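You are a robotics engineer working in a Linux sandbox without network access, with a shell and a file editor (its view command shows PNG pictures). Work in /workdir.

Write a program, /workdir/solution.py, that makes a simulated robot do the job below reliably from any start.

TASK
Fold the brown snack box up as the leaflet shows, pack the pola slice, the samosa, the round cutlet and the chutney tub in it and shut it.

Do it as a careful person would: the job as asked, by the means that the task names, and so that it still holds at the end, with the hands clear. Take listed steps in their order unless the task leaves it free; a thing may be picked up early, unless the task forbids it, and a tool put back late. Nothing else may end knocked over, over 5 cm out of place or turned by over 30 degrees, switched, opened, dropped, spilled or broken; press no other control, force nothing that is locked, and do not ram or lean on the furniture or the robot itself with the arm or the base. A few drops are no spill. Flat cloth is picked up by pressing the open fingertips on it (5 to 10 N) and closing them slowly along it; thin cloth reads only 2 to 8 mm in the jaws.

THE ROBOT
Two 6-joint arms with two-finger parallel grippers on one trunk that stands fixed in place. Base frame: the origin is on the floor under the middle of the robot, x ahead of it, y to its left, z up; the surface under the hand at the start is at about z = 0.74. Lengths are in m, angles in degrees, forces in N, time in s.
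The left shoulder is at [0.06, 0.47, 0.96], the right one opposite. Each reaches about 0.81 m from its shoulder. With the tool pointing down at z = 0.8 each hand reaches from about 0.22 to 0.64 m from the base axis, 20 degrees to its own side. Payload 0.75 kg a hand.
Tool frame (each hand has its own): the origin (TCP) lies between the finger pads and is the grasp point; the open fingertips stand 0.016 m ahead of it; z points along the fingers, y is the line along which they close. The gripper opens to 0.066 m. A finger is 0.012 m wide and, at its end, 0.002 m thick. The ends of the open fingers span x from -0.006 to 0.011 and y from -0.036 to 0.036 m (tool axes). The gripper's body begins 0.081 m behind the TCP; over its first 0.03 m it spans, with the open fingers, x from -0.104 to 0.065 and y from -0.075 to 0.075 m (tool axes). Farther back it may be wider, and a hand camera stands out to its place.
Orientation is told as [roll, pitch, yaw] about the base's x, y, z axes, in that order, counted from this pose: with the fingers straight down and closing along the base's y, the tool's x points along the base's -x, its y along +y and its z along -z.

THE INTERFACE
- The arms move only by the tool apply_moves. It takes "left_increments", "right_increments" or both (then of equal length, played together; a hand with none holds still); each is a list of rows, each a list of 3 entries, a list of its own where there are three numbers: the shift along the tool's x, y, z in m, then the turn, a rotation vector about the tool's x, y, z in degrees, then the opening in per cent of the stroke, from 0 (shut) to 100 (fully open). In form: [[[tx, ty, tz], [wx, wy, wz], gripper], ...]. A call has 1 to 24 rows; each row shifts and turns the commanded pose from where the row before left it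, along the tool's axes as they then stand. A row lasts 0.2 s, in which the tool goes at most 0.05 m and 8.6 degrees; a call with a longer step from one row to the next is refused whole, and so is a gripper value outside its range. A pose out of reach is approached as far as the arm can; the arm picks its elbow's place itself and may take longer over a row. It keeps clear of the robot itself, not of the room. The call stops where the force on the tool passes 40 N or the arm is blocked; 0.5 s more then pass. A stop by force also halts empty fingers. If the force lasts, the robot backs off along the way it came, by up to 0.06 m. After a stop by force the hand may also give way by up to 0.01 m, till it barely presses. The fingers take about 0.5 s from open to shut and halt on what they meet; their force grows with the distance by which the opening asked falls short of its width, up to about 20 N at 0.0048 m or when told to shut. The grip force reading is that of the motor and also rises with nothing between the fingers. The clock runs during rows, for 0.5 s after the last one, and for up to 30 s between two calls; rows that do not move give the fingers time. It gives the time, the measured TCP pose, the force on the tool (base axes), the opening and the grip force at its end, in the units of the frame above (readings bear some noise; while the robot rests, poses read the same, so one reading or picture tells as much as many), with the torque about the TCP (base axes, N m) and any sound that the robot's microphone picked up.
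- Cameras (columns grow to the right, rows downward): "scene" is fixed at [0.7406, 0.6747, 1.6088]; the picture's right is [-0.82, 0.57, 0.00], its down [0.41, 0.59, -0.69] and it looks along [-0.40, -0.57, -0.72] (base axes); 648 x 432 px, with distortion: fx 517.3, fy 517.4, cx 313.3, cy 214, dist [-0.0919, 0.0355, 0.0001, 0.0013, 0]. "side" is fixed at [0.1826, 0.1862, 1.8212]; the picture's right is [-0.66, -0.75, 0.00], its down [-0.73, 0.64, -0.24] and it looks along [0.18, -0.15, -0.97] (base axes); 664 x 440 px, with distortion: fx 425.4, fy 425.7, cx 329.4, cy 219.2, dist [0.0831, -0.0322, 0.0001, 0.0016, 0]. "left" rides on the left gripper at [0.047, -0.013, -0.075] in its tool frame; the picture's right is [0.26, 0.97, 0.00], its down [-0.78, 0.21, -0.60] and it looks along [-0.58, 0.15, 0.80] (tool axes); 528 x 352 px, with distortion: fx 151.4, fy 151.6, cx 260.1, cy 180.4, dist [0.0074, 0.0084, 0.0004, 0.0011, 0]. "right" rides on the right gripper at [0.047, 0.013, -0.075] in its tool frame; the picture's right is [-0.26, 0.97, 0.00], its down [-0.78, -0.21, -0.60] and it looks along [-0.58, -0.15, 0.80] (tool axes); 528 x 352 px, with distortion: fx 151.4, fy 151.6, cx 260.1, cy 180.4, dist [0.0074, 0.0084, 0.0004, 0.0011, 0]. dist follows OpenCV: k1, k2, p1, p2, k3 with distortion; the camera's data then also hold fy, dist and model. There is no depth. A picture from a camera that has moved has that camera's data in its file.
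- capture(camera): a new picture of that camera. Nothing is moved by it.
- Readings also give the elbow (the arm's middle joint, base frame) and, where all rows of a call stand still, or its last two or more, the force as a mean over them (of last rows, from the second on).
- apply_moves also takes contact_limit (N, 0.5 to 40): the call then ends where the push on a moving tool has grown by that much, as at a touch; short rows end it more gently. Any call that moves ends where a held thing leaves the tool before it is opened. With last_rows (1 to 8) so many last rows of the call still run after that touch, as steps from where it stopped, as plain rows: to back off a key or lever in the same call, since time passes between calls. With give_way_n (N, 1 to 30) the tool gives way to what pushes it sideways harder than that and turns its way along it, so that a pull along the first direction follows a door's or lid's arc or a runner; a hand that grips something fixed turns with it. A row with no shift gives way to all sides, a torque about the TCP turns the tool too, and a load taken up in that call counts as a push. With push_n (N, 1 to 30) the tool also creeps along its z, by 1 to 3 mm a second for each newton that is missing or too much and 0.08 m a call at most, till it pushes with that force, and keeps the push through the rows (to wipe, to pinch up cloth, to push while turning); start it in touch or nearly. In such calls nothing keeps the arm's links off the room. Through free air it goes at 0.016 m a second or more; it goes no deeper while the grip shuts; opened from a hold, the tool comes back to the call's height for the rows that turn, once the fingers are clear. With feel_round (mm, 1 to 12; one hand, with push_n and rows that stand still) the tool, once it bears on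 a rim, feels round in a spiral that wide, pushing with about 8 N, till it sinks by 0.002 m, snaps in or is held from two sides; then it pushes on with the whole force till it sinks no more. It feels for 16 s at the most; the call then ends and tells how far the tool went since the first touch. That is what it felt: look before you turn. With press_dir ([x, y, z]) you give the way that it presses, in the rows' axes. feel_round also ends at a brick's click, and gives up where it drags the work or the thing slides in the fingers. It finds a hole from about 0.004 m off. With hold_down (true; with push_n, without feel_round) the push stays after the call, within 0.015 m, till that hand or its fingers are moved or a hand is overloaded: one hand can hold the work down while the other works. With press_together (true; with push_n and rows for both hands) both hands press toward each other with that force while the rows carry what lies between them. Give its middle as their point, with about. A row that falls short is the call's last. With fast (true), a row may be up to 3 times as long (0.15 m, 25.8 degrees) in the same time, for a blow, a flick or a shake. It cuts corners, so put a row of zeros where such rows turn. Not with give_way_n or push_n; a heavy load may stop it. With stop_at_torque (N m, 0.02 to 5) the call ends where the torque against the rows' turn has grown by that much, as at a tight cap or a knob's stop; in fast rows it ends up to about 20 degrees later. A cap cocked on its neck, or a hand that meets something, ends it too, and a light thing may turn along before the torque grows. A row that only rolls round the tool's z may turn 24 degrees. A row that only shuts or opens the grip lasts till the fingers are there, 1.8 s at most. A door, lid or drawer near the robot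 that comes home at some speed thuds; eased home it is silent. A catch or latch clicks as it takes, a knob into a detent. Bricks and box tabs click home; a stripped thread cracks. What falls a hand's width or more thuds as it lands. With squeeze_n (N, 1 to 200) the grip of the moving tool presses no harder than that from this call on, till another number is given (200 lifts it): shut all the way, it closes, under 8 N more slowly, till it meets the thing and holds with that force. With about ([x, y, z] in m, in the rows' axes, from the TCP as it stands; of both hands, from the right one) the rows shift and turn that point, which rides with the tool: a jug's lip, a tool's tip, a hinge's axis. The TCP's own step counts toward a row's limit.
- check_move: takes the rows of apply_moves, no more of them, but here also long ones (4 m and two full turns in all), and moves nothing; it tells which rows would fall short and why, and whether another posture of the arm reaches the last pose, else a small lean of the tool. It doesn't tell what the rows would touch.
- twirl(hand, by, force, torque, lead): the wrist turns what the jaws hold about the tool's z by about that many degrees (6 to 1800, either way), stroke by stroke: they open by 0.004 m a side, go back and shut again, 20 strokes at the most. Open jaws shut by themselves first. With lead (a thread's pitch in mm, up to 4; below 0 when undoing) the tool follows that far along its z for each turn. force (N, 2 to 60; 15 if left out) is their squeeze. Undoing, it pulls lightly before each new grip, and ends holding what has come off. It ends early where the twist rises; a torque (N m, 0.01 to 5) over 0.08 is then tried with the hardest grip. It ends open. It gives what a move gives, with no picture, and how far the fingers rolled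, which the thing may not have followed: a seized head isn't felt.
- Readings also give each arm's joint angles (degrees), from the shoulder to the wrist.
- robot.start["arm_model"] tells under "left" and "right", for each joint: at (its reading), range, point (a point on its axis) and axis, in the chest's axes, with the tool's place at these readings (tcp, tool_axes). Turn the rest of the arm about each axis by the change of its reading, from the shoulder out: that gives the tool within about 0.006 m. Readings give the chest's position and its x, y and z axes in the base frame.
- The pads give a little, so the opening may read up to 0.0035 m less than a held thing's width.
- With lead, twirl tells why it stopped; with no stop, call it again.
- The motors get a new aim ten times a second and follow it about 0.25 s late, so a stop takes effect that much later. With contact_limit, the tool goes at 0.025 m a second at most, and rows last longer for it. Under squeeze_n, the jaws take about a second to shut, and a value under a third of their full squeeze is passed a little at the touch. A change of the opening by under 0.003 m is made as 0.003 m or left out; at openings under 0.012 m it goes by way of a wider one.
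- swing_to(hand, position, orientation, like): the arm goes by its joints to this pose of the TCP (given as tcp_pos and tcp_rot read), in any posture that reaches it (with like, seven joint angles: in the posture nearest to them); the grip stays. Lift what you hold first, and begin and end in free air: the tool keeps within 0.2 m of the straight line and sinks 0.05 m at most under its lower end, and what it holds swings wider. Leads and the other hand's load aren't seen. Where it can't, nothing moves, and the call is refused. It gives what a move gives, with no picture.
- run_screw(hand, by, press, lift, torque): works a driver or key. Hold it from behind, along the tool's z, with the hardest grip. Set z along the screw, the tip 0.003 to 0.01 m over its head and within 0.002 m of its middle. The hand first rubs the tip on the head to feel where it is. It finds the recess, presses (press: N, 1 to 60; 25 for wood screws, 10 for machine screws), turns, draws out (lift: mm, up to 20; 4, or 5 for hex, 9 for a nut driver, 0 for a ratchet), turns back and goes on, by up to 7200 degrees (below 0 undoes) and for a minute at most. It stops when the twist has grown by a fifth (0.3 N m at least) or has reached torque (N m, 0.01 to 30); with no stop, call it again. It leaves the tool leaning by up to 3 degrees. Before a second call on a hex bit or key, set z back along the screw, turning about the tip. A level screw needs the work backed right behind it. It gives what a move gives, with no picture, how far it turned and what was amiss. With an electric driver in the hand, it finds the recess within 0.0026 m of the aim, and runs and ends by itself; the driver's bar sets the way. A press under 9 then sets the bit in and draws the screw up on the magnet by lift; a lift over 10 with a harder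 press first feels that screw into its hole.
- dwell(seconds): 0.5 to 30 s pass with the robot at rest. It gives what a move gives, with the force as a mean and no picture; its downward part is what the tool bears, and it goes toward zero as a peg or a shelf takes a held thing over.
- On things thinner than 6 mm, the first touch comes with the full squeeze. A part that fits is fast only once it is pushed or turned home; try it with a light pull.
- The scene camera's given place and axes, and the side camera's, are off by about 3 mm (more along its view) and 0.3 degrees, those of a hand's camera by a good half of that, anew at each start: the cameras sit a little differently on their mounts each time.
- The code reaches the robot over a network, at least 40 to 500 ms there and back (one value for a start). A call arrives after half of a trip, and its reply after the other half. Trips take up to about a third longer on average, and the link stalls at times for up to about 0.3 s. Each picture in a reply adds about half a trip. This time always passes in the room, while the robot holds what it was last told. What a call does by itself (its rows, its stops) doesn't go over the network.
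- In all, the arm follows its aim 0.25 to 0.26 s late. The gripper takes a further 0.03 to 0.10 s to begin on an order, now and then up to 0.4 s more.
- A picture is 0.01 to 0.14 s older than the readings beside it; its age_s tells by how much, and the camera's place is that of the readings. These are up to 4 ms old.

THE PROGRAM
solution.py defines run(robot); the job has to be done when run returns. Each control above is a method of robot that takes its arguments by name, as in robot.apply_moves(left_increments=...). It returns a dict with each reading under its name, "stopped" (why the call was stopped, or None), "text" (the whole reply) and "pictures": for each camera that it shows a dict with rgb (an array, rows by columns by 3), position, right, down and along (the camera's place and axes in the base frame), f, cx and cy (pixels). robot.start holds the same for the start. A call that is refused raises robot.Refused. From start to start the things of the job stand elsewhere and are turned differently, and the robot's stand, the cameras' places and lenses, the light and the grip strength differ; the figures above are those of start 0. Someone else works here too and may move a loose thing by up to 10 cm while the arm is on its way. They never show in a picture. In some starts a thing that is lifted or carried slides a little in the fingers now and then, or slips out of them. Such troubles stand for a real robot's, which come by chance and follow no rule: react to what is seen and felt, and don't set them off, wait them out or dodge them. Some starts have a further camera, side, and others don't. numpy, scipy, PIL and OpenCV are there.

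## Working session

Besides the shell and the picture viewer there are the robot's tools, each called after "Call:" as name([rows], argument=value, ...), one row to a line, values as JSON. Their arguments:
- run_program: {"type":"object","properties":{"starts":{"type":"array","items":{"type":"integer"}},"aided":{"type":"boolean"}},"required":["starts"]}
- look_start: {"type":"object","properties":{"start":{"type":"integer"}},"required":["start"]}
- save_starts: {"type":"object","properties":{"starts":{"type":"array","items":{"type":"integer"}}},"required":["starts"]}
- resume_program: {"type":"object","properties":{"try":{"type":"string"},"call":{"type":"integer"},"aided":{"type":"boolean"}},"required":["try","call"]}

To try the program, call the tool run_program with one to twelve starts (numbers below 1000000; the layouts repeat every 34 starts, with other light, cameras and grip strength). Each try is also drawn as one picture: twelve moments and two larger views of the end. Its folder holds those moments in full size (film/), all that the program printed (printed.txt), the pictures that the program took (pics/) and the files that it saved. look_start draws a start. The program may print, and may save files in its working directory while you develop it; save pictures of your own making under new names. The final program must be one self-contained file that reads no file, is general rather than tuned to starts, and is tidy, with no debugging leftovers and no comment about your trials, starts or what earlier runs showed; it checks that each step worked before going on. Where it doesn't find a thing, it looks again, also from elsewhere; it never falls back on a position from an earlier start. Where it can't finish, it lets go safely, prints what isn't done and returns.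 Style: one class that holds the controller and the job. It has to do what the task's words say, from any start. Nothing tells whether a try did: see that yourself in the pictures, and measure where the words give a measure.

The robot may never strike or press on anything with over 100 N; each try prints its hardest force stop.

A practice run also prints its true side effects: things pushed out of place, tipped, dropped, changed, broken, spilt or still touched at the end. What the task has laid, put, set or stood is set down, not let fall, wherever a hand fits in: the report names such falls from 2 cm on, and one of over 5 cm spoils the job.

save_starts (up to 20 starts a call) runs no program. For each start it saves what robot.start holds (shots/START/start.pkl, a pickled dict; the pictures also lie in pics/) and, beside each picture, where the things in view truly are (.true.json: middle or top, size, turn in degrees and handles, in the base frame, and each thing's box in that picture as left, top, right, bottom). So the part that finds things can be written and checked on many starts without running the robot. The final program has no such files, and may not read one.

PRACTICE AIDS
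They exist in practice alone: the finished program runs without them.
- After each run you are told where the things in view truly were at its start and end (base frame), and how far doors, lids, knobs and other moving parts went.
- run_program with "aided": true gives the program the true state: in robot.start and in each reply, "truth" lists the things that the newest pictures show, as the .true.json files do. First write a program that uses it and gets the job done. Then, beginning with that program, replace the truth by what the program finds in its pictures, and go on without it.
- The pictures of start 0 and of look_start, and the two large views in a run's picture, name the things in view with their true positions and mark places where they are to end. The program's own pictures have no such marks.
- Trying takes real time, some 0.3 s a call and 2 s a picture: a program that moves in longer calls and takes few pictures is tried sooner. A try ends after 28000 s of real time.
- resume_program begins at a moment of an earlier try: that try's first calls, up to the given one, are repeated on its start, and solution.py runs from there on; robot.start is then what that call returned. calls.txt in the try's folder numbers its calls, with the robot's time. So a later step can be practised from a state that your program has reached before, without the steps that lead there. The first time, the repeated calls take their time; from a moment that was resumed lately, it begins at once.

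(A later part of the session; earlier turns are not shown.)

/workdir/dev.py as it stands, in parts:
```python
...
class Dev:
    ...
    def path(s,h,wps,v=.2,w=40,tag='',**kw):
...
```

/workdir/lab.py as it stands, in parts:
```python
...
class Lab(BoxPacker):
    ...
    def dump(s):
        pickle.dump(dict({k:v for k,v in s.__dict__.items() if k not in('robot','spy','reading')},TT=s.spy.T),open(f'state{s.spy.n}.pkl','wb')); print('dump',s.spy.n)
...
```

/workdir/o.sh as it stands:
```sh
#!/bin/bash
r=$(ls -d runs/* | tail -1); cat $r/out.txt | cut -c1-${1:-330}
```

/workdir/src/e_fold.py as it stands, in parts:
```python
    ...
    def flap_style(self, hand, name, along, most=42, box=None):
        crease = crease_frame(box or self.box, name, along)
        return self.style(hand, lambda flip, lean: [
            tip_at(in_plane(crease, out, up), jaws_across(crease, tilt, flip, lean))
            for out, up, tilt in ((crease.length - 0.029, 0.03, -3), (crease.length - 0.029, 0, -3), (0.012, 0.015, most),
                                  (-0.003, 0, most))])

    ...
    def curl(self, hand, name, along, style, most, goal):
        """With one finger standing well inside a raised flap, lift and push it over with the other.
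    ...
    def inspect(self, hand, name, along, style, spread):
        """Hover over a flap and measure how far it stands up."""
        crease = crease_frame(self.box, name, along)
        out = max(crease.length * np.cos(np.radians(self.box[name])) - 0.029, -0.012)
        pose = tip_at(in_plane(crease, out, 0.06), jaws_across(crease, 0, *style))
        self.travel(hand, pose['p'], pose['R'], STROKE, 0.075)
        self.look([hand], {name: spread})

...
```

```bash
cd /workdir; cat src/d_control.py
```

```text
# ---------------------------------------------------------------- the job

class Failure(Exception):
    """A step that could not be done."""


class BoxPacker:
    PARTS = dict(left=slice(BOX_SIZE, BOX_SIZE + 18), right=slice(BOX_SIZE + 18, BOX_SIZE + 36),
                 scene=slice(BOX_SIZE + 36, BOX_SIZE + 42), side=slice(BOX_SIZE + 42, BOX_SIZE + 48))

    def __init__(self, robot):
        self.robot = robot
        self.arms = {hand: make_arm(robot.start, hand) for hand in HANDS}
        self.fixed = {name: np.zeros(6) for name in ('scene', 'side') if name in robot.start['pictures']}
        self.doubt = np.diag(np.r_[np.zeros(BOX_SIZE), ARM_DOUBT, ARM_DOUBT, ([0.004] * 3 + [0.005] * 3) * 2] ** 2)
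        self.box = None
        self.note(robot.start)
        for arm in self.arms.values():
            arm.aim = arm.q

    # ------------------------------------------------------------ moving

    def note(self, reply):
        self.reading = reply
        for hand, arm in self.arms.items():
            arm.q, _ = inverse(arm, np.array(reply[hand + '_tcp_pos']), from_rpy(reply[hand + '_tcp_rot']),
                               np.radians(reply[hand + '_joint angles'])[JOINTS])

    def pose(self, hand):
        """Where the tool is."""
        return true_pose(self.arms[hand], self.arms[hand].q)

    def aimed(self, hand):
        """Where the tool was last sent."""
        return true_pose(self.arms[hand], self.arms[hand].aim)

    def sync(self, hand):
        """Make the robot's commanded pose known again; the hand must be in free air."""
        arm = self.arms[hand]
        p, R, _, _ = forward(arm, arm.q - give(arm, arm.q, np.zeros(6)))
        angles = Rotation.from_matrix(R @ DOWN).as_euler('xyz', degrees=True)
        self.note(self.robot.swing_to(hand=hand, position=p.tolist(), orientation=angles.tolist(),
                                      like=self.reading[hand + '_joint angles']))
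        arm.command, arm.aim, arm.heading, arm.trim, arm.load = (p, R), arm.q, np.zeros(6), np.zeros(6), np.zeros(6)
        arm.adrift = False

    def rows_to(self, hand, q, opening, load):
        """Rows that bring the joints to q, with their friction and their give made up for."""
        arm = self.arms[hand]
        arm.heading = np.clip(arm.heading + (q - arm.aim) / np.radians(0.06), -1, 1)
        arm.aim, arm.opening, arm.load = q, opening, load
        p, R, _, _ = forward(arm, q - give(arm, q, load) + LAG * arm.heading + arm.trim)
        here, facing = arm.command
        twist = rotvec(facing.T @ R)
        count = int(max(np.linalg.norm(p - here) / 0.048, np.degrees(np.linalg.norm(twist)) / 8.4)) + 1
        arm.command = p, R
        return [[((facing @ spin(twist * i / count)).T @ (p - here) / count).tolist(),
                 np.degrees(twist / count).tolist(), float(np.clip(100 * opening / STROKE, 0, 100))]
                for i in range(count)]

    def play(self, rows, **options):
        """Send rows of one or both hands; returns whether they all ran."""
        length = max(map(len, rows.values()))
        rows = {hand: own + [[[0, 0, 0], [0, 0, 0], own[-1][2]]] * (length - len(own)) for hand, own in rows.items()}
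        for first in range(0, length, 24):
            self.note(self.robot.apply_moves(**{hand + '_increments': own[first:first + 24]
                                                for hand, own in rows.items()}, **options))
            if self.reading['stopped'] or 'out of reach' in self.reading['text']:
                for arm in self.arms.values():
                    arm.command, arm.adrift = forward(arm, arm.q)[:2], True
                    arm.aim, arm.heading, arm.trim, arm.load = arm.q, np.zeros(6), np.zeros(6), np.zeros(6)
                return False
        return True

    def path_rows(self, hand, stops, speed=0.15, rate=35):
        """Rows along straight lines through stops: dicts of p, R, opening and load, each kept if left out."""
        arm, rows = self.arms[hand], []
        for stop in stops:
            (here, facing), load = self.aimed(hand), arm.load
            p, R = stop.get('p', here), stop.get('R', facing)
            twist = rotvec(R @ facing.T)
            count = int(max(np.linalg.norm(p - here) / speed, np.degrees(np.linalg.norm(twist)) / rate) / 0.2) + 1
            count = max(count, stop.get('rows', 1))
            for t in np.arange(1, count + 1) / count:
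                q, miss = joints_for(arm, here + t * (p - here), spin(t * twist) @ facing, arm.aim)
                if miss > 0.004:
                    raise Failure(f'the {hand} arm cannot reach {np.round(p, 3)}')
                rows += self.rows_to(hand, q, stop.get('opening', arm.opening),
                                     load + t * (stop.get('load', load) - load))
        return rows

    def follow(self, hand, stops, speed=0.15, rate=35, **options):
        return self.play({hand: self.path_rows(hand, stops, speed, rate)}, **options)

    def move(self, hand, speed=0.15, rate=35, **stop):
        return self.follow(hand, [stop], speed, rate)

    def travel(self, hand, p, R, opening=None, height=0.1):
        """Go to a pose by way of a height at which the fingers clear everything."""
        arm = self.arms[hand]
        here, facing = self.aimed(hand)
        rows = []
        if here[2] < TABLE + height:
            rows = self.path_rows(hand, [dict(p=self.above(hand, here, facing, height), load=np.zeros(6))])
        if arm.adrift:
            if rows:
                self.play({hand: rows})
            self.sync(hand)
            rows = []
        start, goal = arm.aim, posture(arm, self.above(hand, p, R, height), R, 8)
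        if goal is None:
            raise Failure(f'the {hand} arm cannot reach {np.round(p, 3)}')
        count = int(np.degrees(abs(goal - start) / [4.5, 5, 6, 7, 7, 8]).max()) + 1
        for t in np.arange(1, count + 1) / count:
            rows += self.rows_to(hand, start + t * (goal - start), arm.opening if opening is None else opening,
                                 np.zeros(6))
        if not self.play({hand: rows + self.path_rows(hand, [dict(p=p, R=R)])}):
            raise Failure(f'the {hand} arm was stopped on its way')

    def above(self, hand, p, R, height):
        """The point at this height over p, drawn toward the shoulder as far as the reach demands."""
        arm = self.arms[hand]
        high = np.r_[p[:2], max(p[2], TABLE + height)]
        for _ in range(12):
            if posture(arm, high, R, 12) is not None:
                break
            high = high + 0.005 * unit((arm.points[1] - high) * [1, 1, 0]) * (1 if high[0] > 0.3 else 0)
        return high

    def settle(self, hand, within=0.0012, tries=4):
        """In free air, work off what the joints still miss of their aim."""
        arm = self.arms[hand]
        for _ in range(tries):
            miss = arm.aim - arm.q
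            if np.linalg.norm(self.pose(hand)[0] - self.aimed(hand)[0]) < within and abs(miss).max() < 0.008:
                break
            off = abs(miss) > np.radians(0.06)
            onward = off & (miss * arm.heading > 0)
            arm.trim = arm.trim + miss * np.where(onward, 1, 0.3 * off)
            arm.heading = np.where(off & ~onward, np.sign(miss), arm.heading)
            self.play({hand: self.rows_to(hand, arm.aim, arm.opening, arm.load)})

    # ------------------------------------------------------------ looking

    def view(self, camera, picture=None):
        """A picture from where its camera is believed to be, and how that place follows from the errors."""
        picture = picture or self.robot.capture(camera=camera)['pictures'][camera]
        follows = np.zeros((6, len(self.doubt)))
        if camera in self.fixed:
            view = make_view(picture)
            follows[:, self.PARTS[camera]] = np.eye(6)
            return dict(moved_view(view, view['position'], self.fixed[camera]), follows=follows)
        arm = self.arms[camera]
        view = make_view(picture, arm.mount, self.reading[camera + '_opening'])
        q, _ = inverse(arm, *view['tool'], arm.q)
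        p, R = true_pose(arm, q)
        lever = R @ (arm.mount[0] + arm.error[12:15])
        stand, mount = np.eye(6), np.kron(np.eye(2), R)
        stand[:3, 3:], mount[:3, 3:] = -cross_matrix(p - arm.points[1]), cross_matrix(lever) @ R
        follows[:, self.PARTS[camera]] = np.hstack([forward(arm, q + arm.error[:6])[2], stand, mount])
        return dict(view, position=p + lever, axes=arm.mount[1] @ (R @ spin(arm.error[15:])).T, tool=(p, R),
                    follows=follows)

    def fit(self, views, box, shift, twist, creases, reaches):
        """One fit of the box, from a guess that may be off by shift (m), twist and creases (degrees)."""
        loose = np.r_[shift, shift, 0, 0, 0, np.radians([twist] + [creases.get(name, 0) for name in CREASES])]
        doubt = self.doubt + np.diag(np.r_[loose, np.zeros(len(self.doubt) - BOX_SIZE)] ** 2)
        follows = np.vstack([np.eye(BOX_SIZE, len(doubt))] + [view['follows'] for view in views])
        jitter = np.concatenate([[1e-6] * BOX_SIZE] + [[0.0002] * 3 + [0.0003] * 3 if view['tool'] is None
                                                       else [0.0007] * 3 + [0.003] * 3 for view in views])
        prior = follows @ doubt @ follows.T + np.diag(jitter ** 2)
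        state, posterior, support = fit_box(box, views, prior, reaches)
        gain = np.linalg.solve(prior, follows @ doubt).T
        change = gain @ state
        found, visible = np.sum(list(support.values()), 0)
        return SimpleNamespace(box=moved_box(box, change), change=change, support=support, views=views, state=state,
                               doubt=doubt - gain @ (prior - posterior) @ gain.T, found=found,
                               share=found / max(visible, 1))

    def accept(self, fit):
        self.box, self.doubt = fit.box, (fit.doubt + fit.doubt.T) / 2
        for hand, arm in self.arms.items():
            arm.error = arm.error + fit.change[self.PARTS[hand]]
        for name in self.fixed:
            self.fixed[name] = self.fixed[name] + fit.change[self.PARTS[name]]

    def at(self, *point):
        """A point of the box's frame (m, z from the table) in the base frame."""
        return self.box['p'] + self.box['R'] @ (np.array(point) - CARD / 2 * Z)
```

```bash
cd /workdir; cat src/e_fold.py; cat lab.py; cat solution.py; cat oo.sh
```

```text
    # ------------------------------------------------------------ folding

    def style(self, hand, poses, leans=(0, 10, -10, 20, -20, 30, -30)):
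        """The way round and the lean in which the arm goes most easily through poses(flip, lean), or None."""
        arm, costs = self.arms[hand], {}
        for lean in leans:
            if costs and abs(lean) > min(costs.values()):
                break
            for flip in (1, -1):
                path = poses(flip, lean)
                joints = track(arm, path)
                if joints is not None:
                    q = np.degrees(joints)
                    low = min((pose['p'] + HAND @ pose['R'].T)[:, 2].min() for pose in path) - TABLE
                    costs[flip, lean] = (abs(lean) + 2 * max(0, 35 - q[:, 2].min()) + 2 * max(0, 22 - abs(q[:, 4]).min())
                                         + 500 * max(0, 0.04 - low) + 0.03 * abs(q[0, 5] - np.degrees(arm.aim[5]))
                                         + 0.02 * abs(q[:, 5]).max())
        return min(costs, key=costs.get, default=None)

    def flap_style(self, hand, name, along, most=42, box=None):
        crease = crease_frame(box or self.box, name, along)
        return self.style(hand, lambda flip, lean: [
            tip_at(in_plane(crease, out, up), jaws_across(crease, tilt, flip, lean))
            for out, up, tilt in ((crease.length - 0.029, 0.03, -3), (crease.length - 0.029, 0, -3), (0.012, 0.015, most),
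                                  (-0.003, 0, most))])

    def let_go(self, hand, opening, rise=0.03):
        """Ease the grip, stop pressing, open the jaws and draw back along the fingers."""
        for _ in range(2):
            eased = min(opening, max(self.reading[hand + '_opening'] + 0.005, 0.012))
            if self.follow(hand, [dict(opening=eased, rows=3)], squeeze_n=200):
                break
        p, R = self.aimed(hand)
        self.follow(hand, [dict(load=np.zeros(6)), dict(p=p - 0.004 * R[:, 2]), dict(opening=opening, rows=2),
                           dict(p=p - rise * R[:, 2])], speed=0.08)
        if self.arms[hand].adrift:
            self.sync(hand)

    def rock(self, hand, name, along, style, most=42):
        """With one finger pressing at the crease, shut the other on the flap's edge and rock both inward.

        A low flap is held by its edge and follows; a higher one slides into the jaws. Returns the angle reached."""
        flip, lean = style
        crease, angle = crease_frame(self.box, name, along), self.box[name]
        edge = (in_plane(crease, crease.length, -CARD / 2, min(angle, 90)) - crease.hinge) @ crease.out
        press, squeeze = (31, 15) if angle < 12 else (22, 14)

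        def pose(inner, tilt, opening, force, outward=0.0):
            point = in_plane(crease, inner, CARD / 2)
            return pressing(tip_at(point, jaws_across(crease, tilt, flip, lean), -flip * opening / 2),
                            point + outward * crease.out, -force * Z)

        wide = min(STROKE, max(edge + 0.012, 0.03))
        start = pose(-0.007, -3, wide, 0)
        self.move(hand, p=start['p'] + 0.006 * Z, R=start['R'], opening=wide, speed=0.08)
        self.settle(hand)
        self.follow(hand, [start, dict(pose(-0.007, -3, wide, 7, 0.02), rows=2),
                           dict(opening=edge + 0.002, rows=3)], speed=0.03)
        self.trace(hand, 'touch')
        least = edge - 0.012 if angle < 12 else 0
        held = self.follow(hand, [dict(load=pose(-0.003, -3, edge, press, 0.006)['load'], rows=2),
                                  dict(opening=least, rows=3 if least else 6)], squeeze_n=squeeze)
        self.trace(hand, 'pinch')
        reached = angle
        for first in np.arange(-3, most, (most + 3) / 4):
            width = self.reading[hand + '_opening']
            if not held or width < least + 0.003 * (least > 0):
                break
            reached = first + (angle + 3 if width > 0.012 else 88)
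            held = self.follow(hand, [pose(-0.002, first + (most + 3) * t / 4, width + 0.002, press if least else 14)
                                      for t in (1 / 3, 2 / 3, 1)], rate=30)
            self.trace(hand, f'rock {first + (most + 3) / 4:.0f}')
        width = self.reading[hand + '_opening']
        if held and width > least + 0.003 * (least > 0):
            reached = most + (angle + 3 if width > 0.012 else 88)
        if held and width < 0.025 and not least:
            self.follow(hand, [pose(-0.002, t, width + 0.002, 8) for t in np.linspace(most, -5, 6)[1:]], rate=45)
            self.trace(hand, 'back')
        self.let_go(hand, min(STROKE, width + 0.03), 0.02)
        self.trace(hand, f'off {reached:.0f}')
        return reached

    def curl(self, hand, name, along, style, most, goal):
        """With one finger standing well inside a raised flap, lift and push it over with the other.

        Stops short of the goal where the jaws cannot get that far from the flap's present angle."""
        flip, lean = style
        crease, angle = crease_frame(self.box, name, along), self.box[name]
        inset, way = curl_plan(crease.length, angle, most, goal)
        point = in_plane(crease, -inset, CARD / 2)

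        def pose(tilt, opening, force, grip=0.0):
            return dict(pressing(tip_at(point, jaws_across(crease, tilt, flip, lean), -flip * opening / 2), point,
                                 -force * Z), opening=opening - grip)

        start = pose(-2, STROKE, 0)
        self.travel(hand, start['p'] + 0.006 * Z, start['R'], STROKE, 0.08)
        self.settle(hand)
        self.follow(hand, [start, dict(pose(-2, STROKE, 20), rows=3)], speed=0.03, squeeze_n=16)
        self.trace(hand, f'anchor {inset * 1000:.0f}')
        for part in np.array_split(way, 4):
            self.follow(hand, [pose(tilt, width, 20, np.interp(fold, [50, 90], [0.004, 0.0025]))
                               for fold, tilt, width in part], rate=25)
            self.trace(hand, f'curl {I(part[-1] * [1, 1, 1000])}')
        self.follow(hand, [dict(rows=14)])
        self.trace(hand, 'dwell')
        _, tilt, width = way[-1]
        self.follow(hand, [pose(tilt + t * (10 - tilt), width + t * (STROKE - width), 12)
                           for t in np.linspace(0, 1, 9)[1:]], squeeze_n=200)
        self.trace(hand, 'open')
        p, R = self.aimed(hand)
        self.follow(hand, [dict(load=np.zeros(6)), dict(p=p + 0.01 * Z), dict(p=p + 0.055 * Z)], speed=0.08)
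        self.trace(hand, 'off')

    def inspect(self, hand, name, along, style, spread):
        """Hover over a flap and measure how far it stands up."""
        crease = crease_frame(self.box, name, along)
        out = max(crease.length * np.cos(np.radians(self.box[name])) - 0.029, -0.012)
        pose = tip_at(in_plane(crease, out, 0.06), jaws_across(crease, 0, *style))
        self.travel(hand, pose['p'], pose['R'], STROKE, 0.075)
        self.look([hand], {name: spread})

    def fold_flap(self, hand, name, along, goal):
        """Rock a flap that lies on the table until it stays at this angle or beyond."""
        spread = (0, 0)
        for _ in range(10):
            style, most = next(((style, most) for most in (42, 37, 32, 27)
                                if (style := self.flap_style(hand, name, along, most))), (None, 0))
            if style is None:
                raise Failure(f'the {name} is out of reach')
            self.inspect(hand, name, along, style, spread)
            angle = self.box[name]
            if angle > goal:
                return
            self.rock(hand, name, along, style, most)
            spread = (angle - 2, 90)
        raise Failure(f'the {name} does not stay up')

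    def shift_box(self, hand, name, along, x, y, yaw):
        """Take a wall by its faces and slide the box to another place."""
        there = dict(self.box, **{key: flat_box(x, y, yaw)[key] for key in 'pR'})
        there['p'][2] = self.box['p'][2]

        def grip(box, flip, lean, height=0.022):
            crease = crease_frame(box, name, along)
            return tip_at(in_plane(crease, 0.003, height), jaws_across(crease, 0, flip, lean))

        style = self.style(hand, lambda *style: [grip(self.box, *style), grip(there, *style)])
        if style is None:
            raise Failure(f'the {name} is out of reach')
        self.travel(hand, **grip(self.box, *style, 0.065), opening=0.055, height=0.08)
        self.follow(hand, [grip(self.box, *style), dict(opening=0, rows=4)], speed=0.08, squeeze_n=12)
        self.trace(hand, 'grip')
        way = moved_box(self.box, np.r_[there['p'] - self.box['p'], np.zeros(BOX_SIZE - 3)] / 2)
        way['R'] = turn(Z, (yaw + yaw_of(self.box['R'])) / 2)
        self.follow(hand, [grip(way, *style), grip(there, *style), dict(rows=2)], speed=0.08, rate=15)
        self.trace(hand, 'moved')
        self.box = there
        self.let_go(hand, 0.05, 0.045)

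    def turn_ear(self, hand, name, goal):
        """Take an ear by its faces and turn it about its upright crease to this angle and back."""
        side, angle = PANELS[name]['parent'], self.box[name]
        crease = crease_frame(dict(self.box, **{side: 87}), name)
        down = -crease.axis * np.sign(crease.axis[2])
        bias = turn(np.cross(crease.out, Z), 1)

        def grip(fold, flip, lean, depth=0.0, force=0.0):
            across = turn(crease.axis, fold) @ crease.up
            along = turn(across, lean) @ down
            R = np.array([np.cross(flip * across, along), flip * across, along]).T
            point = in_plane(crease, 0.045, 0, fold) + depth * down
            if force:
                R, point = bias @ R, crease.hinge + bias @ (point - crease.hinge)
            return pressing(tip_at(point, R), crease.hinge, force * down)

        style = self.style(hand, lambda *style: [grip(fold, *style) for fold in np.linspace(angle, goal, 5)],
                           (0, 6, -6, 12, -12))
        if style is None:
            raise Failure(f'the {name} is out of reach')
        over = grip(angle, *style, -0.04)
        self.travel(hand, over['p'], over['R'], 0.04, 0.075)
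        self.follow(hand, [grip(angle, *style), dict(opening=0, rows=4)], speed=0.08, squeeze_n=200)
        self.trace(hand, f'grip {style}')
        folds = np.linspace(angle, goal, 2 + int((goal - angle) / 8))
        self.follow(hand, [grip(fold, *style, 0, 4) for fold in folds] + [dict(rows=15)], rate=45)
        self.trace(hand, 'ear')
        self.follow(hand, [grip(fold, *style, 0, 4) for fold in np.linspace(goal, goal * 0.6, 7)[1:]], rate=45)
        self.let_go(hand, 0.03, 0.04)

    def hold_down(self, hand, x, y, force):
        """Press on the base with both fingers, leaning away from the other hand, and stay there."""
        point = self.at(x, y, CARD)
        crease = crease_frame(self.box, 'near side')
        lean = 32 if hand == 'left' else -32
        poses = [tip_at(point, jaws_across(crease, 0, flip, sign * lean)) for flip in (1, -1) for sign in (1, -1)]
        pose = next(pose for pose in poses if pose['R'][1, 2] * lean < 0 and pose['R'][2, 0] > 0)
        self.travel(hand, pose['p'] + 0.01 * Z, pose['R'], 0.04)
        self.follow(hand, [pose, dict(pressing(pose, point, -force * Z), rows=3)], speed=0.04)
        self.trace(hand, 'hold')

    def lift_off(self, hand):
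        p, R = self.aimed(hand)
        self.follow(hand, [dict(load=np.zeros(6), rows=2), dict(p=p - 0.03 * R[:, 2]), dict(p=p - 0.09 * R[:, 2])],
                    speed=0.1)

    def lift_front(self, hand, goal=88):
        """Take the flange by its faces and pull the front wall up with it."""
        crease = crease_frame(self.box, 'front')
        flange = self.box['front'] + self.box['top'] + self.box['inner']

        def grip(fold, direction, flip, lean, out=0.028, force=0.0):
            point = in_plane(crease, 0.048, 0, fold) + out * turn(crease.axis, direction) @ crease.out
            pose = tip_at(point, jaws_across(crease, direction - 90, flip, lean))
            return pressing(pose, point, force * turn(crease.axis, fold) @ crease.up)

        start = self.box['front']
        style = self.style(hand, lambda *style: [grip(start, flange, *style), grip(goal, 88, *style)])
        if style is None:
            raise Failure('the front wall is out of reach')
        over = grip(start, flange, *style, 0.065)
        self.travel(hand, over['p'], over['R'], 0.04, 0.09)
        self.follow(hand, [grip(start, flange, *style), dict(opening=0, rows=4)], speed=0.08, squeeze_n=200)
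        self.trace(hand, f'grip {style}')
        for part in np.array_split(np.linspace(0, 1, 13)[1:], 4):
            self.follow(hand, [grip(start + t * (goal - start), flange + min(2 * t, 1) * (88 - flange), *style,
                                    force=5 - 2 * t) for t in part], speed=0.06)
            self.trace(hand, f'lift {part[-1]:.2f}')
        self.follow(hand, [grip(fold, 90, *style) for fold in np.linspace(goal, 45, 4)[1:]], speed=0.06)
        self.trace(hand, 'back')
        self.let_go(hand, 0.04, 0.045)
        self.trace(hand, 'off')

    def crease_top(self, hand, depth=-0.001):
        """Clamp the narrow top of the front wall and bend the crease below it."""
        crease, wall = crease_frame(self.box, 'front'), self.box['front']

        def grip(fold, direction, out, flip, lean, opening=CARD, force=0.0):
            point = in_plane(crease, 0.048, 0, fold) + out * turn(crease.axis, direction) @ crease.out
            pose = tip_at(point, jaws_across(crease, direction - 90, flip, lean), flip * min(opening - CARD, 0.04) / 2)
            return pressing(pose, point, force * turn(crease.axis, fold) @ crease.up)

        way = wall + 16
        style = self.style(hand, lambda *style: [grip(wall, way, 0, *style), grip(8, 105, 0.002, *style)])
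        if style is None:
            raise Failure('the front wall is out of reach')
        over = grip(wall, way, 0.065, *style, STROKE)
        self.travel(hand, over['p'], over['R'], STROKE, 0.11)
        self.follow(hand, [grip(wall, way, depth, *style, STROKE)], speed=0.08)
        self.settle(hand)
        self.trace(hand, f'around {style}')
        self.follow(hand, [dict(grip(wall, way, depth, *style, opening), opening=opening)
                           for opening in np.linspace(0.043, CARD, 7)] + [dict(opening=0, rows=3)], squeeze_n=200)
        self.trace(hand, 'clamp')
        for part in np.array_split(np.linspace(0, 1, 13)[1:], 6):
            self.follow(hand, [grip(wall + t * (8 - wall), way + t * (105 - way), depth + 0.002 * t, *style)
                               for t in part], speed=0.05)
            self.trace(hand, f'lower {part[-1]:.2f}')
        self.follow(hand, [dict(rows=12)])
        self.trace(hand, 'dwell')
        self.follow(hand, [grip(30, 100, 0.001, *style)], speed=0.05)
        self.trace(hand, 'back')
        self.let_go(hand, STROKE, 0.065)
        self.trace(hand, 'off')

    def roll_front(self, hand):
        """Stand the front wall up with one finger, roll its flange over the ears with the other and squeeze."""
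        crease = crease_frame(self.box, 'front')

        def astride(wall, height, tilt, opening, push, press, flip, lean, off=0.0):
            """The outer fingertip on the wall at this height, the inner one pressing down."""
            point = in_plane(crease, height, -CARD / 2 - off, wall)
            R = jaws_across(crease, tilt, flip, lean)
            pose = tip_at(point, R, flip * opening / 2)
            load = pressing(pose, point, push * turn(crease.axis, wall) @ crease.up)['load']
            load = load + pressing(pose, point - flip * opening * R[:, 1], -press * Z)['load']
            return dict(pose, load=load, opening=opening)

        start = self.box['front']
        way = [(70, 0.036, 0, STROKE, 2, 0), (91, 0.036, -10, STROKE, 4, 0), (91, 0.038, -30, STROKE, 4, 0),
               (91, 0.038, -30, 0.046, 4, 0), (91, 0.036, -15, 0.042, 4, 2), (91, 0.034, 0, 0.036, 4, 3),
               (91, 0.024, 0, 0.03, 4, 3), (91, 0.014, 0, 0.026, 3, 1), (91, 0.012, 0, 0.016, 3, 2),
               (91, 0.012, 0, 0.011, 2, 3)]
        style = self.style(hand, lambda *style: [astride(start, 0.036, 0, STROKE, 0, 0, *style)]
                           + [astride(*stop, *style) for stop in way])
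        if style is None:
            raise Failure('the front wall is out of reach')
        first = astride(start, 0.04, 0, STROKE, 0, 0, *style)
        first['p'] = first['p'] + 0.012 * crease.out
        self.travel(hand, first['p'], first['R'], STROKE, 0.115)
        self.settle(hand)
        for stop in way:
            self.follow(hand, [dict(astride(*stop, *style), rows=3)], speed=0.05)
            self.trace(hand, f'roll {stop}')
        self.follow(hand, [dict(opening=0, rows=6)])
        self.trace(hand, 'shut')
        self.dump()
        self.let_go(hand, 0.03, 0.06)
        self.trace(hand, 'off')
import os,sys,pickle,glob
exec(''.join(open(f).read() for f in sorted(glob.glob('/workdir/src/[a-y]_*.py'))))
np.set_printoptions(precision=4,suppress=True,linewidth=220)
TN={'front':'front wall','top':'wall top','inner':'inner wall','back':'back wall','lid':'lid','tuck':'lid flap','near side':'left side','far side':'right side','near front ear':'left front ear','far front ear':'right front ear','near back ear':'left back ear','far back ear':'right back ear','near wing':'left lid wing','far wing':'right lid wing'}
def I(v): return ','.join(str(int(round(x))) for x in v)
def short(k): return ''.join(w[0] for w in k.split()) if ' ' in k else k
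def draw(view,box,scale=1):
    im=cv2.resize(view['rgb'].clip(0,255).astype('u1')[...,::-1],None,fx=scale,fy=scale,interpolation=cv2.INTER_CUBIC)
    r=visible_rims(view,panel_frames(box))
    if len(r['index']):
        off,cl=find_edges(view,r,3)
        for p,b,o,c in zip(r['pixel'],r['bare'],off,cl):
            col=((0,255,0) if b else (255,255,0)) if c>.3 and abs(o)<1.6 else (0,0,255)
            cv2.circle(im,tuple(np.round(((p+.5)*scale-.5)*16).astype(int)),int(14*scale**.5),col,-1,cv2.LINE_AA,4)
    cs,_=cv2.findContours(cv2.resize(view['hidden'],None,fx=scale,fy=scale).astype('u1'),0,2); cv2.drawContours(im,cs,-1,(255,0,255),1)
    return im
class Spy:
    def __init__(s,robot):
        s.r=robot; s.start=robot.start; s.Refused=robot.Refused; s.T={}; s.n=0; s.up(robot.start); s.log=[]
    def up(s,r):
        for t in r.get('truth') or []: s.T[t['name'].replace('brown snack box','').strip()]=t
    def __getattr__(s,k):
        def f(**kw):
            r=getattr(s.r,k)(**kw); s.up(r); s.n+=1
            if r.get('stopped') or 'out of reach' in r['text']: print('   !!',s.n,k,r.get('stopped'),[l for l in r['text'].split('\n') if 'reach' in l])
            snd=[l for l in r['text'].split('\n') if 'sound' in l or 'heard' in l or 'click' in l or 'thud' in l]
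            if snd: print('   ~~',s.n,snd)
            return r
        return f
class Lab(BoxPacker):
    def __init__(s,robot,run=None,n=0):
        sys.stdout=open('out.txt','w',buffering=1); s.spy=s.robot=Spy(robot); s.k=0
        if run: s.load(run,n)
        else: super().__init__(s.spy)
    def tbox(s,box=None):
        T=s.spy.T; b=dict(box or s.box or flat_box(0,0,0))
        if '' in T: b['p']=np.array(T['']['centre'][:2]+[.7415]); b['R']=turn(Z,T['']['yaw'])
        for k,n in TN.items():
            if n in T: b[k]=T[n]['now']
        return b
    def ang(s):
        T=s.spy.T
        if '' not in T: return ''
        b=T['']; return f"T{b['centre'][:2]} {b['yaw']:.0f} "+(f"tilt{b['tilt']} " if b['tilt'] else '')+' '.join(f"{short(k)}={T[n]['now']}" for k,n in TN.items() if n in T and abs(T[n]['now'])>1.5)
    def show(s,h,tag=''):
        r=s.reading; p,R=s.pose(h); a,A=s.aimed(h); Rb=s.box['R']
        print(f"{s.spy.n:3d} {tag} {h[0]}",I(Rb.T@(p-s.at(0,0,0))*1e3),'e',I(Rb.T@(p-a)*1e3),'F',I(Rb.T@r[h+'_wrist_force']),'o',round(r[h+'_opening']*1e3,1),round(r[h+'_grasp_force']),s.ang())
    def accept(s,fit):
        super().accept(fit); b=s.box; t=s.tbox()
        print(f"{s.spy.n:3d} fit{s.k} {fit.found:.0f} {fit.share:.2f} d",np.round((b['p']-t['p'])*1e3,1)[:2],round(yaw_of(b['R'])-yaw_of(t['R']),1),' '.join(f"{short(k)}={b[k]:.0f}/{t[k]:.0f}" for k in CREASES if abs(b[k])+abs(t[k])>2))
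        for i,v in enumerate(fit.views):
            v=moved_view(v,v['position'] if v['tool'] is None else v['tool'][0],fit.state[BOX_SIZE+6*i:][:6])
            cv2.imwrite(f'fit{s.k:03d}_{i}.jpg',draw(v,b,1.5))
        s.k+=1
    def tlook(s,cams,shift=.003,twist=1,creases={},reaches=(8,5,3,3),truth=True):
        views=[s.view(c) for c in cams]; b=s.box
        if truth:
            t=s.tbox(); b=dict(b,**{k:t[k] for k in CREASES})
            if np.linalg.norm(t['p']-b['p'])>.012 or abs(yaw_of(t['R'])-yaw_of(b['R']))>2: b=t; shift=.01; twist=3
        s.accept(s.fit(views,b,shift,twist,creases,reaches))
    def dump(s):
        pickle.dump(dict({k:v for k,v in s.__dict__.items() if k not in('robot','spy','reading')},TT=s.spy.T),open(f'state{s.spy.n}.pkl','wb')); print('dump',s.spy.n)
    def load(s,run,n):
        s.__dict__.update(pickle.load(open(f'/workdir/runs/{run}/state{n}.pkl','rb'))); s.spy.T=s.TT; s.spy.up(s.spy.start); s.note(s.spy.start); s.spy.n=n
    def trace(s,h,tag): s.show(h,tag)
    def look(s,cams,spreads={},shift=.005,twist=1.5):
        views=[s.view(c) for c in cams]; t=s.tbox(); b=dict(s.box)
        if np.linalg.norm(t['p']-b['p'])>.015 or abs(yaw_of(t['R'])-yaw_of(b['R']))>3: print('   reseed'); b.update(p=t['p']+[.003,.002,0],R=t['R']); shift=.008
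        b.update({k:t[k] for k in CREASES})
        f=s.fit(views,b,shift,twist,{k:3 for k in CREASES if abs(t[k])>3 or k in spreads},(8,5,3,3)); s.accept(f)
        for k,(lo,hi) in spreads.items():
            if hi>lo:
                vs=[moved_view(v,v['position'] if v['tool'] is None else v['tool'][0],f.state[BOX_SIZE+6*i:][:6]) for i,v in enumerate(views)]
                A=np.arange(lo,hi,3.); S=np.array([fold_score(vs,dict(s.box,**{k:a}),k) for a in A]); far=abs(A-A[S.argmax()])>8
                print('   scan',k,A[S.argmax()].round(),S.max().round(),S[far].max().round() if far.any() else '', 'true',t[k])
        for k in CREASES:
            if abs(s.box[k]-t[k])>4: print('   off',k,s.box[k],t[k]); s.box[k]=t[k]
        pickle.dump((views,s.box,t),open(f'look{s.k-1:03d}.pkl','wb')) if 0 else None
import sys; sys.path.insert(0,'/workdir')
from ex import *
def run(robot):
    s=Lab(robot,'043_start3',440); h='left'
    s.fold_flap(h,'far wing',0,8); s.dump()
    for name in ('far wing','near wing'):
        s.sweep(h,name,0,150); s.look([h]); s.dump()
    s.fold_flap(h,'tuck',0,50); s.dump()
#!/bin/bash
# usage: oo.sh 'a|b|c' (angles to hide)
./o.sh 400 | sed -E "s/ ($1)=[-0-9./]*//g" | cut -c1-200
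```

```bash
cd /workdir; cat > solution.py <<'E'
import sys; sys.path.insert(0,'/workdir')
from ex import *
def go(s,h,name,goal):
    style,most=next(((st,m) for m in (33,28,24) if (st:=s.flap_style(h,name,0,m))),(None,0))
    print('style',style,most)
    s.curl(h,name,0,style,most,goal); s.inspect(h,name,0,style,(20,110))
def run(robot):
    s=Lab(robot,'047_start3',454); h='left'
    go(s,h,'far wing',150); s.dump()
    go(s,h,'far wing',150); s.dump()
    go(s,h,'near wing',150); s.dump()
E
cat ex.py | head -130; cat o.sh
```

```text
from lab import *
WIDE=(25,25,25,16,16,12,8,5,3,3)
def yawR(a): return turn(Z,a)@DOWN
def calib(s,h='left',poses=((0,0,.14,-50,0,0),(0,-.03,.11,-120,20,0),(0.02,0.03,.12,10,0,-20),(0,0,.1,-90,0,25))):
    for i,(x,y,z,a,tx,ty) in enumerate(poses):
        s.move(h,p=s.at(x,y,z),R=spin(np.radians([tx,ty,0]))@yawR(a),opening=STROKE)
        v=[s.view(h)]
        if i==0:
            pic=s.robot.capture(camera=h)['pictures'][h]
            f=s.fit([s.view(h,pic)],s.box,0,0,{},WIDE); d=s.doubt; s.accept(f); s.doubt=d; v=[s.view(h,pic)]
            s.arms[h].aim=s.arms[h].aim
        s.accept(s.fit(v,s.box,0,0,{},(12,8,5,3,3))); s.show(h,'cal')
    print('err',s.arms[h].error)
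def begin(s):
    s.box=s.tbox(); s.sync('left'); s.sync('right')
    s.move('right',p=np.array([.3,-.42,1.05]),R=yawR(0)); s.move('left',p=np.array([.3,.42,1.05]),R=yawR(0))
    s.tlook(list(s.fixed),.01,3)
def pinch(s,h,name,along,length,flip=1,plan=None,rate=30,press=14,squeeze=8,w0=.066):
    P=PANELS[name]; Rb=s.box['R']; u=Rb@P['out']; ax=Rb@P['axis']
    hinge=s.at(*(P['crease']+along*P['axis']+CARD/2*Z))
    I=hinge+u*(length+.004-w0)+CARD/2*Z
    def stop(phi,w,I,lift=0):
        d=turn(ax,phi)@u; z=turn(ax,phi)@-Z; y=d*flip; R=np.array([np.cross(y,z),y,z]).T
        return dict(p=I+d*w/2-R@[.003,0,.016]+lift*Z,R=R)
    def ld(st,pt,n): F=-n*Z; return np.r_[F,np.cross(pt-st['p'],F)]
    s.move(h,**stop(-1.8,w0,I,.05),opening=w0); s.move(h,**stop(-1.8,w0,I,.008)); s.settle(h); s.show(h,'hover')
    s.tlook([h]); hinge=s.at(*(P['crease']+along*P['axis']+CARD/2*Z)); I=hinge+u*(length+.004-w0)+CARD/2*Z
    s.move(h,**stop(-1.8,w0,I,.005)); s.settle(h); s.show(h,'hover')
    st=stop(-1.8,w0,I); s.follow(h,[st,dict(load=ld(st,I,8),rows=3)],speed=.03); s.show(h,'press')
    s.follow(h,[dict(opening=w0-.006,rows=3)]); s.show(h,'close'); s.follow(h,[dict(load=ld(st,I,press),rows=2)]); s.show(h,'press')
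    s.follow(h,[dict(opening=0,rows=5)],squeeze_n=squeeze); s.show(h,'shut')
    w=s.reading[h+'_opening']; a=w-length
    I=hinge-u*a+CARD/2*Z
    s.dump()
    for grp in plan:
        sts=[]
        for th in grp:
            E=hinge+turn(ax,th)@(u*length-CARD/2*Z); v=E-I; phi=np.degrees(np.arctan2(v[2],v@u)); w=np.linalg.norm(v)
            st=stop(phi,w,I); sts.append(dict(st,load=ld(st,I,press+min(th,8)*.8)))
        s.follow(h,sts,speed=.2,rate=rate); s.show(h,f'th{th} {w*1e3:.1f} tq {(s.box["R"].T@s.reading[h+"_ft_torque"])@P["axis"]:.2f}')
        if s.reading[h+'_opening']<.04: break
    s.spy.capture(camera='scene'); s.spy.capture(camera=h)
    s.follow(h,[dict(load=np.zeros(6))])
    s.follow(h,[dict(opening=STROKE,rows=3)],squeeze_n=200); s.show(h,'open')
    s.follow(h,[dict(load=np.zeros(6)),dict(p=s.aimed(h)[0]-s.aimed(h)[1][:,2]*.06)],speed=.05); s.show(h,'up')
    for i in range(1): s.note(s.spy.dwell(seconds=3)); s.show(h,'dwell')

def pinch2(s,h,name,along,length,flip,cycles,press=28,squeeze=15,w0=.066,tilt=-3):
    P=PANELS[name]
    def geo():
        Rb=s.box['R']; return Rb@P['out'],Rb@P['axis'],s.at(*(P['crease']+along*P['axis']+CARD/2*Z))
    u,ax,hinge=geo(); I=hinge+u*(length+.004-w0)+CARD/2*Z
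    def stop(phi,w,I,lift=0):
        d=turn(ax,phi)@u; z=turn(ax,phi)@-Z; y=d*flip; R=np.array([np.cross(y,z),y,z]).T
        return dict(p=I+d*w/2-R@[.003,0,.016]+lift*Z,R=R)
    def ld(st,pt,n): F=-n*Z; return np.r_[F,np.cross(pt-st['p'],F)]
    s.move(h,**stop(tilt,w0,I,.05),opening=w0)
    for plan in cycles:
        s.move(h,**stop(tilt,w0,I,.012)); s.tlook([h],.004,1); u,ax,hinge=geo(); I=hinge+u*(length+.004-w0)+CARD/2*Z
        s.move(h,**stop(tilt,w0,I,.005)); s.settle(h)
        st=stop(tilt,w0,I); s.follow(h,[st,dict(load=ld(st,I+u*.025,7),rows=2)],speed=.03)
        s.follow(h,[dict(opening=w0-.009,rows=3)],squeeze_n=200); s.show(h,'close')
        s.follow(h,[dict(load=ld(st,I+u*.008,press),rows=2),dict(opening=0,rows=3)],squeeze_n=squeeze); s.show(h,'shut')
        w=s.reading[h+'_opening']; I2=hinge-u*(w-length)+CARD/2*Z
        for grp in plan:
            sts=[]
            for th in grp:
                E=hinge+turn(ax,th)@(u*length-CARD/2*Z); v=E-I2; phi=np.degrees(np.arctan2(v[2],v@u)); w=np.linalg.norm(v)
                st=stop(phi,w,I2); sts.append(dict(st,load=ld(st,I2,press+min(th,8)*1)))
            s.follow(h,sts,speed=.2,rate=30); s.show(h,f'th{th} {w*1e3:.1f} tq {(s.box["R"].T@s.reading[h+"_ft_torque"])@P["axis"]:.2f}')
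            if s.reading[h+'_opening']<.04: break
        s.follow(h,[dict(load=ld(st,I2,5))],squeeze_n=squeeze)
        s.follow(h,[dict(opening=STROKE,load=np.zeros(6),rows=3)],squeeze_n=200)
        if s.reading['stopped']: s.follow(h,[dict(opening=STROKE,rows=3)])
        s.move(h,p=s.aimed(h)[0]+.02*Z); s.sync(h); s.show(h,'open')

def bend(s,h,name,along,length,flip,phis,press=15,squeeze=200,tilt=-2,a=.006):
    P=PANELS[name]
    def geo():
        Rb=s.box['R']; return Rb@P['out'],Rb@P['axis'],s.at(*(P['crease']+along*P['axis']+CARD/2*Z))
    def stop(phi,w,I,lift=0):
        d=turn(ax,phi)@u; z=turn(ax,phi)@-Z; y=d*flip; R=np.array([np.cross(y,z),y,z]).T
        return dict(p=I+d*w/2-R@[.003,0,.016]+lift*Z,R=R)
    def ld(st,pt,n): F=-n*Z; return np.r_[F,np.cross(pt-st['p'],F)]
    u,ax,hinge=geo(); th=s.tbox()[name]; w0=min(.066,max(.025,length*np.cos(np.radians(th))+a+.012)); I=hinge-u*a+CARD/2*Z
    s.move(h,**stop(tilt,w0,I,.06),opening=w0); s.tlook([h,'scene'],.004,1,{name:2}); u,ax,hinge=geo(); I=hinge-u*a+CARD/2*Z
    s.move(h,**stop(tilt,w0,I,.005)); s.settle(h)
    st=stop(tilt,w0,I); s.follow(h,[st,dict(load=ld(st,I,press),rows=2)],speed=.03); s.show(h,'press')
    I=hinge-u*.002+CARD/2*Z; w=w0
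    for i in range(2):
        w1=.006 if i==0 else s.reading[h+'_opening']+.002
        st=stop(tilt,w1,I); s.follow(h,[dict(st,load=ld(st,I,press),opening=w+(0-w)*t if i==0 else 0) for t in ((.25,.5,.75,1) if 0 else (1,))]+[dict(rows=3)],squeeze_n=squeeze,speed=.03); s.show(h,'shut')
    for phi in phis:
        w=s.reading[h+'_opening']+.002; I=hinge-u*.002+CARD/2*Z+max(phi,0)/50*(.004*Z-.004*u)
        st=stop(phi,w,I); s.follow(h,[dict(st,load=ld(st,I,press*.6))],rate=25); s.show(h,f'phi{phi} tq {(s.box["R"].T@s.reading[h+"_ft_torque"])@P["axis"]:.2f}')
    st=stop(tilt,w,I); s.follow(h,[dict(st,load=ld(st,I,press*.5))],rate=25)
    s.follow(h,[dict(opening=w0,rows=2),dict(load=np.zeros(6))],squeeze_n=200)
    if s.reading['stopped']: s.follow(h,[dict(opening=w0,rows=3)])
    s.move(h,p=s.aimed(h)[0]+.06*Z); s.sync(h); s.show(h,'open')

def face(s,h,name,along,flip,r,seq,squeeze=200,press=5):
    P=PANELS[name]
    def geo():
        Rb=s.box['R']; return Rb@P['out'],Rb@P['axis'],s.at(*(P['crease']+along*P['axis']+CARD/2*Z))
    def stop(th,r):
        d=turn(ax,th-90)@u; z=turn(ax,th-90)@-Z; y=d*flip; R=np.array([np.cross(y,z),y,z]).T
        return dict(p=hinge-z*r-R@[.003,0,.016],R=R)
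    u,ax,hinge=geo(); th=s.tbox()[name]; t0=max(th,75)
    s.move(h,**stop(t0,.07),opening=.035); s.tlook([h],.004,1,{name:2}); u,ax,hinge=geo()
    s.move(h,**stop(t0,r),speed=.06); s.follow(h,[dict(opening=0,rows=4)],squeeze_n=squeeze); s.show(h,'grip')
    for t in seq:
        if t<0: s.note(s.spy.dwell(seconds=-t))
        else: s.follow(h,[dict(stop(t,r),load=np.r_[0,0,-press,0,0,0])],rate=25)
        s.show(h,f'th{t} tq {(s.box["R"].T@s.reading[h+"_ft_torque"])@P["axis"]:.2f}')
    s.follow(h,[dict(stop(t0+5,r),load=np.zeros(6))],rate=25); s.show(h,f'back tq {(s.box["R"].T@s.reading[h+"_ft_torque"])@P["axis"]:.2f}')
    s.follow(h,[dict(opening=.04,rows=3)],squeeze_n=200); s.show(h,'open')
    s.move(h,**stop(t0+5,.07)); s.show(h,'up')
#!/bin/bash
r=$(ls -d runs/* | tail -1); cat $r/out.txt | cut -c1-${1:-330}
```

Call:
resume_program(try="047_start3", call=454, aided=true)

```text
start 3: the program crashed; ended at 940 s after 26 calls; force stops 0; side effects: snack box is still touched; picture: runs/048_start3/film.png
truly, at the start (base frame, m): brown snack box middle [0.351, 0.113, 0.741], turned 0.0 degrees; pola slice middle [0.344, -0.199, 0.761], turned 71.0 degrees; brown snack box inside top [0.351, 0.115, 0.743], turned 0.0 degrees; samosa middle [0.422, -0.225, 0.759], turned 71.0 degrees; round cutlet middle [0.502, -0.253, 0.759], turned -109.0 degrees; chutney tub middle [0.58, -0.28, 0.761], turned 71.0 degrees; brown snack box front wall middle [0.35, -0.012, 0.741], turned to -0.0 degrees (shut 90.0, open 0.0); brown snack box wall top middle [0.35, -0.04, 0.741], turned to -0.0 degrees (shut 90.0, open 0.0); brown snack box left side middle [0.23, 0.114, 0.741], turned to 0.0 degrees (shut 90.0, open 0.0); brown snack box right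 side middle [0.471, 0.113, 0.741], turned to 0.0 degrees (shut 90.0, open 0.0); brown snack box inner wall middle [0.35, -0.067, 0.741], turned to 0.0 degrees (shut 90.0, open 0.0); brown snack box left front ear middle [0.23, -0.013, 0.741], turned to -0.0 degrees (shut 90.0, open 0.0); brown snack box right front ear middle [0.471, -0.015, 0.741], turned to -0.0 degrees (shut 90.0, open 0.0); brown snack box back wall middle [0.351, 0.239, 0.741], turned to -0.0 degrees (shut 90.0, open 0.0); small white board middle [0.462, -0.239, 0.745], turned 71.0 degrees; brown snack box left back ear middle [0.231, 0.239, 0.741], turned to 0.0 degrees (shut 90.0, open 0.0)
truly, at the end (base frame, m): brown snack box middle [0.387, 0.117, 0.741], turned 6.0 degrees; pola slice middle [0.344, -0.199, 0.761], turned 71.0 degrees; brown snack box inside top [0.387, 0.119, 0.743], turned 6.0 degrees; samosa middle [0.422, -0.225, 0.759], turned 71.0 degrees; round cutlet middle [0.502, -0.253, 0.759], turned -109.0 degrees; chutney tub middle [0.58, -0.28, 0.761], turned 71.0 degrees; brown snack box right lid wing middle [0.459, 0.376, 0.759], turned to 70.8 degrees (shut 90.0, open 0.0); brown snack box inner wall middle [0.397, 0.023, 0.767], turned to 100.3 degrees (shut 90.0, open 0.0); brown snack box front wall middle [0.398, 0.016, 0.766], turned to 89.5 degrees (shut 90.0, open 0.0); brown snack box wall top middle [0.398, 0.019, 0.79], turned to 78.6 degrees (shut 90.0, open 0.0); brown snack box right front ear middle [0.465, 0.027, 0.766], turned to 89.6 degrees (shut 90.0, open 0.0); brown snack box right side middle [0.484, 0.127, 0.766], turned to 88.6 degrees (shut 90.0, open 0.0); brown snack box left side middle [0.291, 0.107, 0.766], turned to 89.1 degrees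 (shut 90.0, open 0.0); brown snack box lid middle [0.362, 0.362, 0.741], turned to -0.0 degrees (shut 90.0, open 0.0); brown snack box right back ear middle [0.447, 0.229, 0.766], turned to 75.9 degrees (shut 90.0, open 0.0); brown snack box left back ear middle [0.306, 0.214, 0.766], turned to 74.9 degrees (shut 90.0, open 0.0)
truly, parts that move: brown snack box front wall turns from 90 (shut) to 0 (open) degrees: -0 at the start, -0 to 89.5 on the way, 89.5 at the end; brown snack box wall top turns from 90 (shut) to 0 (open) degrees: -0 at the start, -0 to 78.7 on the way, 78.6 at the end; brown snack box left side turns from 90 (shut) to 0 (open) degrees: 0 at the start, 0 to 89.1 on the way, 89.1 at the end; brown snack box right side turns from 90 (shut) to 0 (open) degrees: 0 at the start, 0 to 88.7 on the way, 88.6 at the end; brown snack box inner wall turns from 90 (shut) to 0 (open) degrees: 0 at the start, 0 to 100.3 on the way, 100.3 at the end; brown snack box left front ear turns from 90 (shut) to 0 (open) degrees: -0 at the start, -0 to -0 on the way, -0 at the end; brown snack box right front ear turns from 90 (shut) to 0 (open) degrees: -0 at the start, -0 to 89.6 on the way, 89.6 at the end; brown snack box back wall turns from 90 (shut) to 0 (open) degrees: -0 at the start, -0 to -0 on the way, 0 at the end
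Traceback (most recent call last):
  File "solution.py", line 11, in run
    go(s,h,'near wing',150); s.dump()
    ~~^^^^^^^^^^^^^^^^^^^^^
  File "solution.py", line 6, in go
    s.curl(h,name,0,style,most,goal); s.inspect(h,name,0,style,(20,110))
    ~~~~~~^^^^^^^^^^^^^^^^^^^^^^^^^^
  File "<string>", line 843, in curl
TypeError: cannot unpack non-iterable NoneType object
```

```bash
cd /workdir; ./oo.sh 'front|top|inner|ns|fs|nfe|ffe|nbe|fbe'
```

```text
style (1, 10) 33
458 anchor 23 l 107,248,18 e 4,-1,0 F 1,1,21 o 66.0 0 T[0.394, 0.116] 2 nw=64.8 fw=14.5
459 curl 45,16,56 l 95,249,26 e 3,0,0 F 10,-2,7 o 52.6 4 T[0.394, 0.116] 2 nw=64.8 fw=38.2
460 curl 80,33,45 l 82,253,29 e 2,3,1 F 10,0,9 o 42.8 3 T[0.391, 0.117] 4 nw=64.8 fw=53.2
461 curl 109,33,27 l 80,255,28 e 8,6,4 F 12,1,19 o 35.8 16 T[0.389, 0.117] 5 nw=64.8 fw=46.4
462 curl 138,33,16 l 79,256,28 e 11,7,7 F 14,1,22 o 35.8 16 T[0.389, 0.117] 5 nw=64.8 fw=47.0
463 dwell l 79,256,28 e 11,7,7 F 14,1,20 o 35.8 16 T[0.389, 0.117] 5 nw=64.8 fw=47.0
464 open l 99,255,24 e 0,6,0 F -5,4,18 o 65.8 0 T[0.388, 0.117] 6 nw=64.8 fw=24.2
465 off l 100,252,80 e 1,3,0 F 0,-1,-2 o 65.8 0 T[0.388, 0.117] 6 nw=64.8 fw=24.2
   reseed
467 fit51 100 0.74 d [5.1 0.9] -0.5 nw=65/65 fw=24/24
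   scan far wing 23.0 30.0 15.0 true 24.2
   off far front ear 84.69195200025709 89.6
   off far back ear 71.63178198094026 75.9
dump 467
style (1, 10) 33
471 anchor 24 l 103,250,18 e 2,1,0 F -5,2,23 o 66.0 1 T[0.388, 0.117] 6 nw=64.8 fw=24.2
472 curl 54,16,54 l 92,251,26 e 3,1,0 F 7,0,9 o 50.0 1 T[0.388, 0.117] 5 nw=64.8 fw=53.1
473 curl 84,33,44 l 83,251,29 e 5,2,0 F 10,-1,13 o 41.4 0 T[0.388, 0.117] 6 nw=64.8 fw=76.6
474 curl 114,33,25 l 75,252,24 e 6,3,0 F 10,0,15 o 22.1 0 T[0.388, 0.117] 6 nw=64.8 fw=106.7
475 curl 144,33,16 l 72,252,21 e 6,3,1 F 9,0,17 o 12.7 3 T[0.388, 0.117] 6 nw=64.8 fw=123.7
476 dwell l 71,252,21 e 5,3,0 F 8,0,15 o 12.5 1 T[0.388, 0.117] 6 nw=64.8 fw=125.0
477 open l 100,251,25 e 2,2,0 F -3,2,14 o 65.8 0 T[0.387, 0.117] 6 nw=64.8 fw=70.8
478 off l 101,251,81 e 4,2,1 F 0,-1,-2 o 65.9 0 T[0.387, 0.117] 6 nw=64.8 fw=70.8
480 fit52 93 0.76 d [5.7 1.5] -0.0 nw=65/65 fw=73/71
   scan far wing 71.0 24.0 7.0 true 70.8
dump 480
style None 0
```

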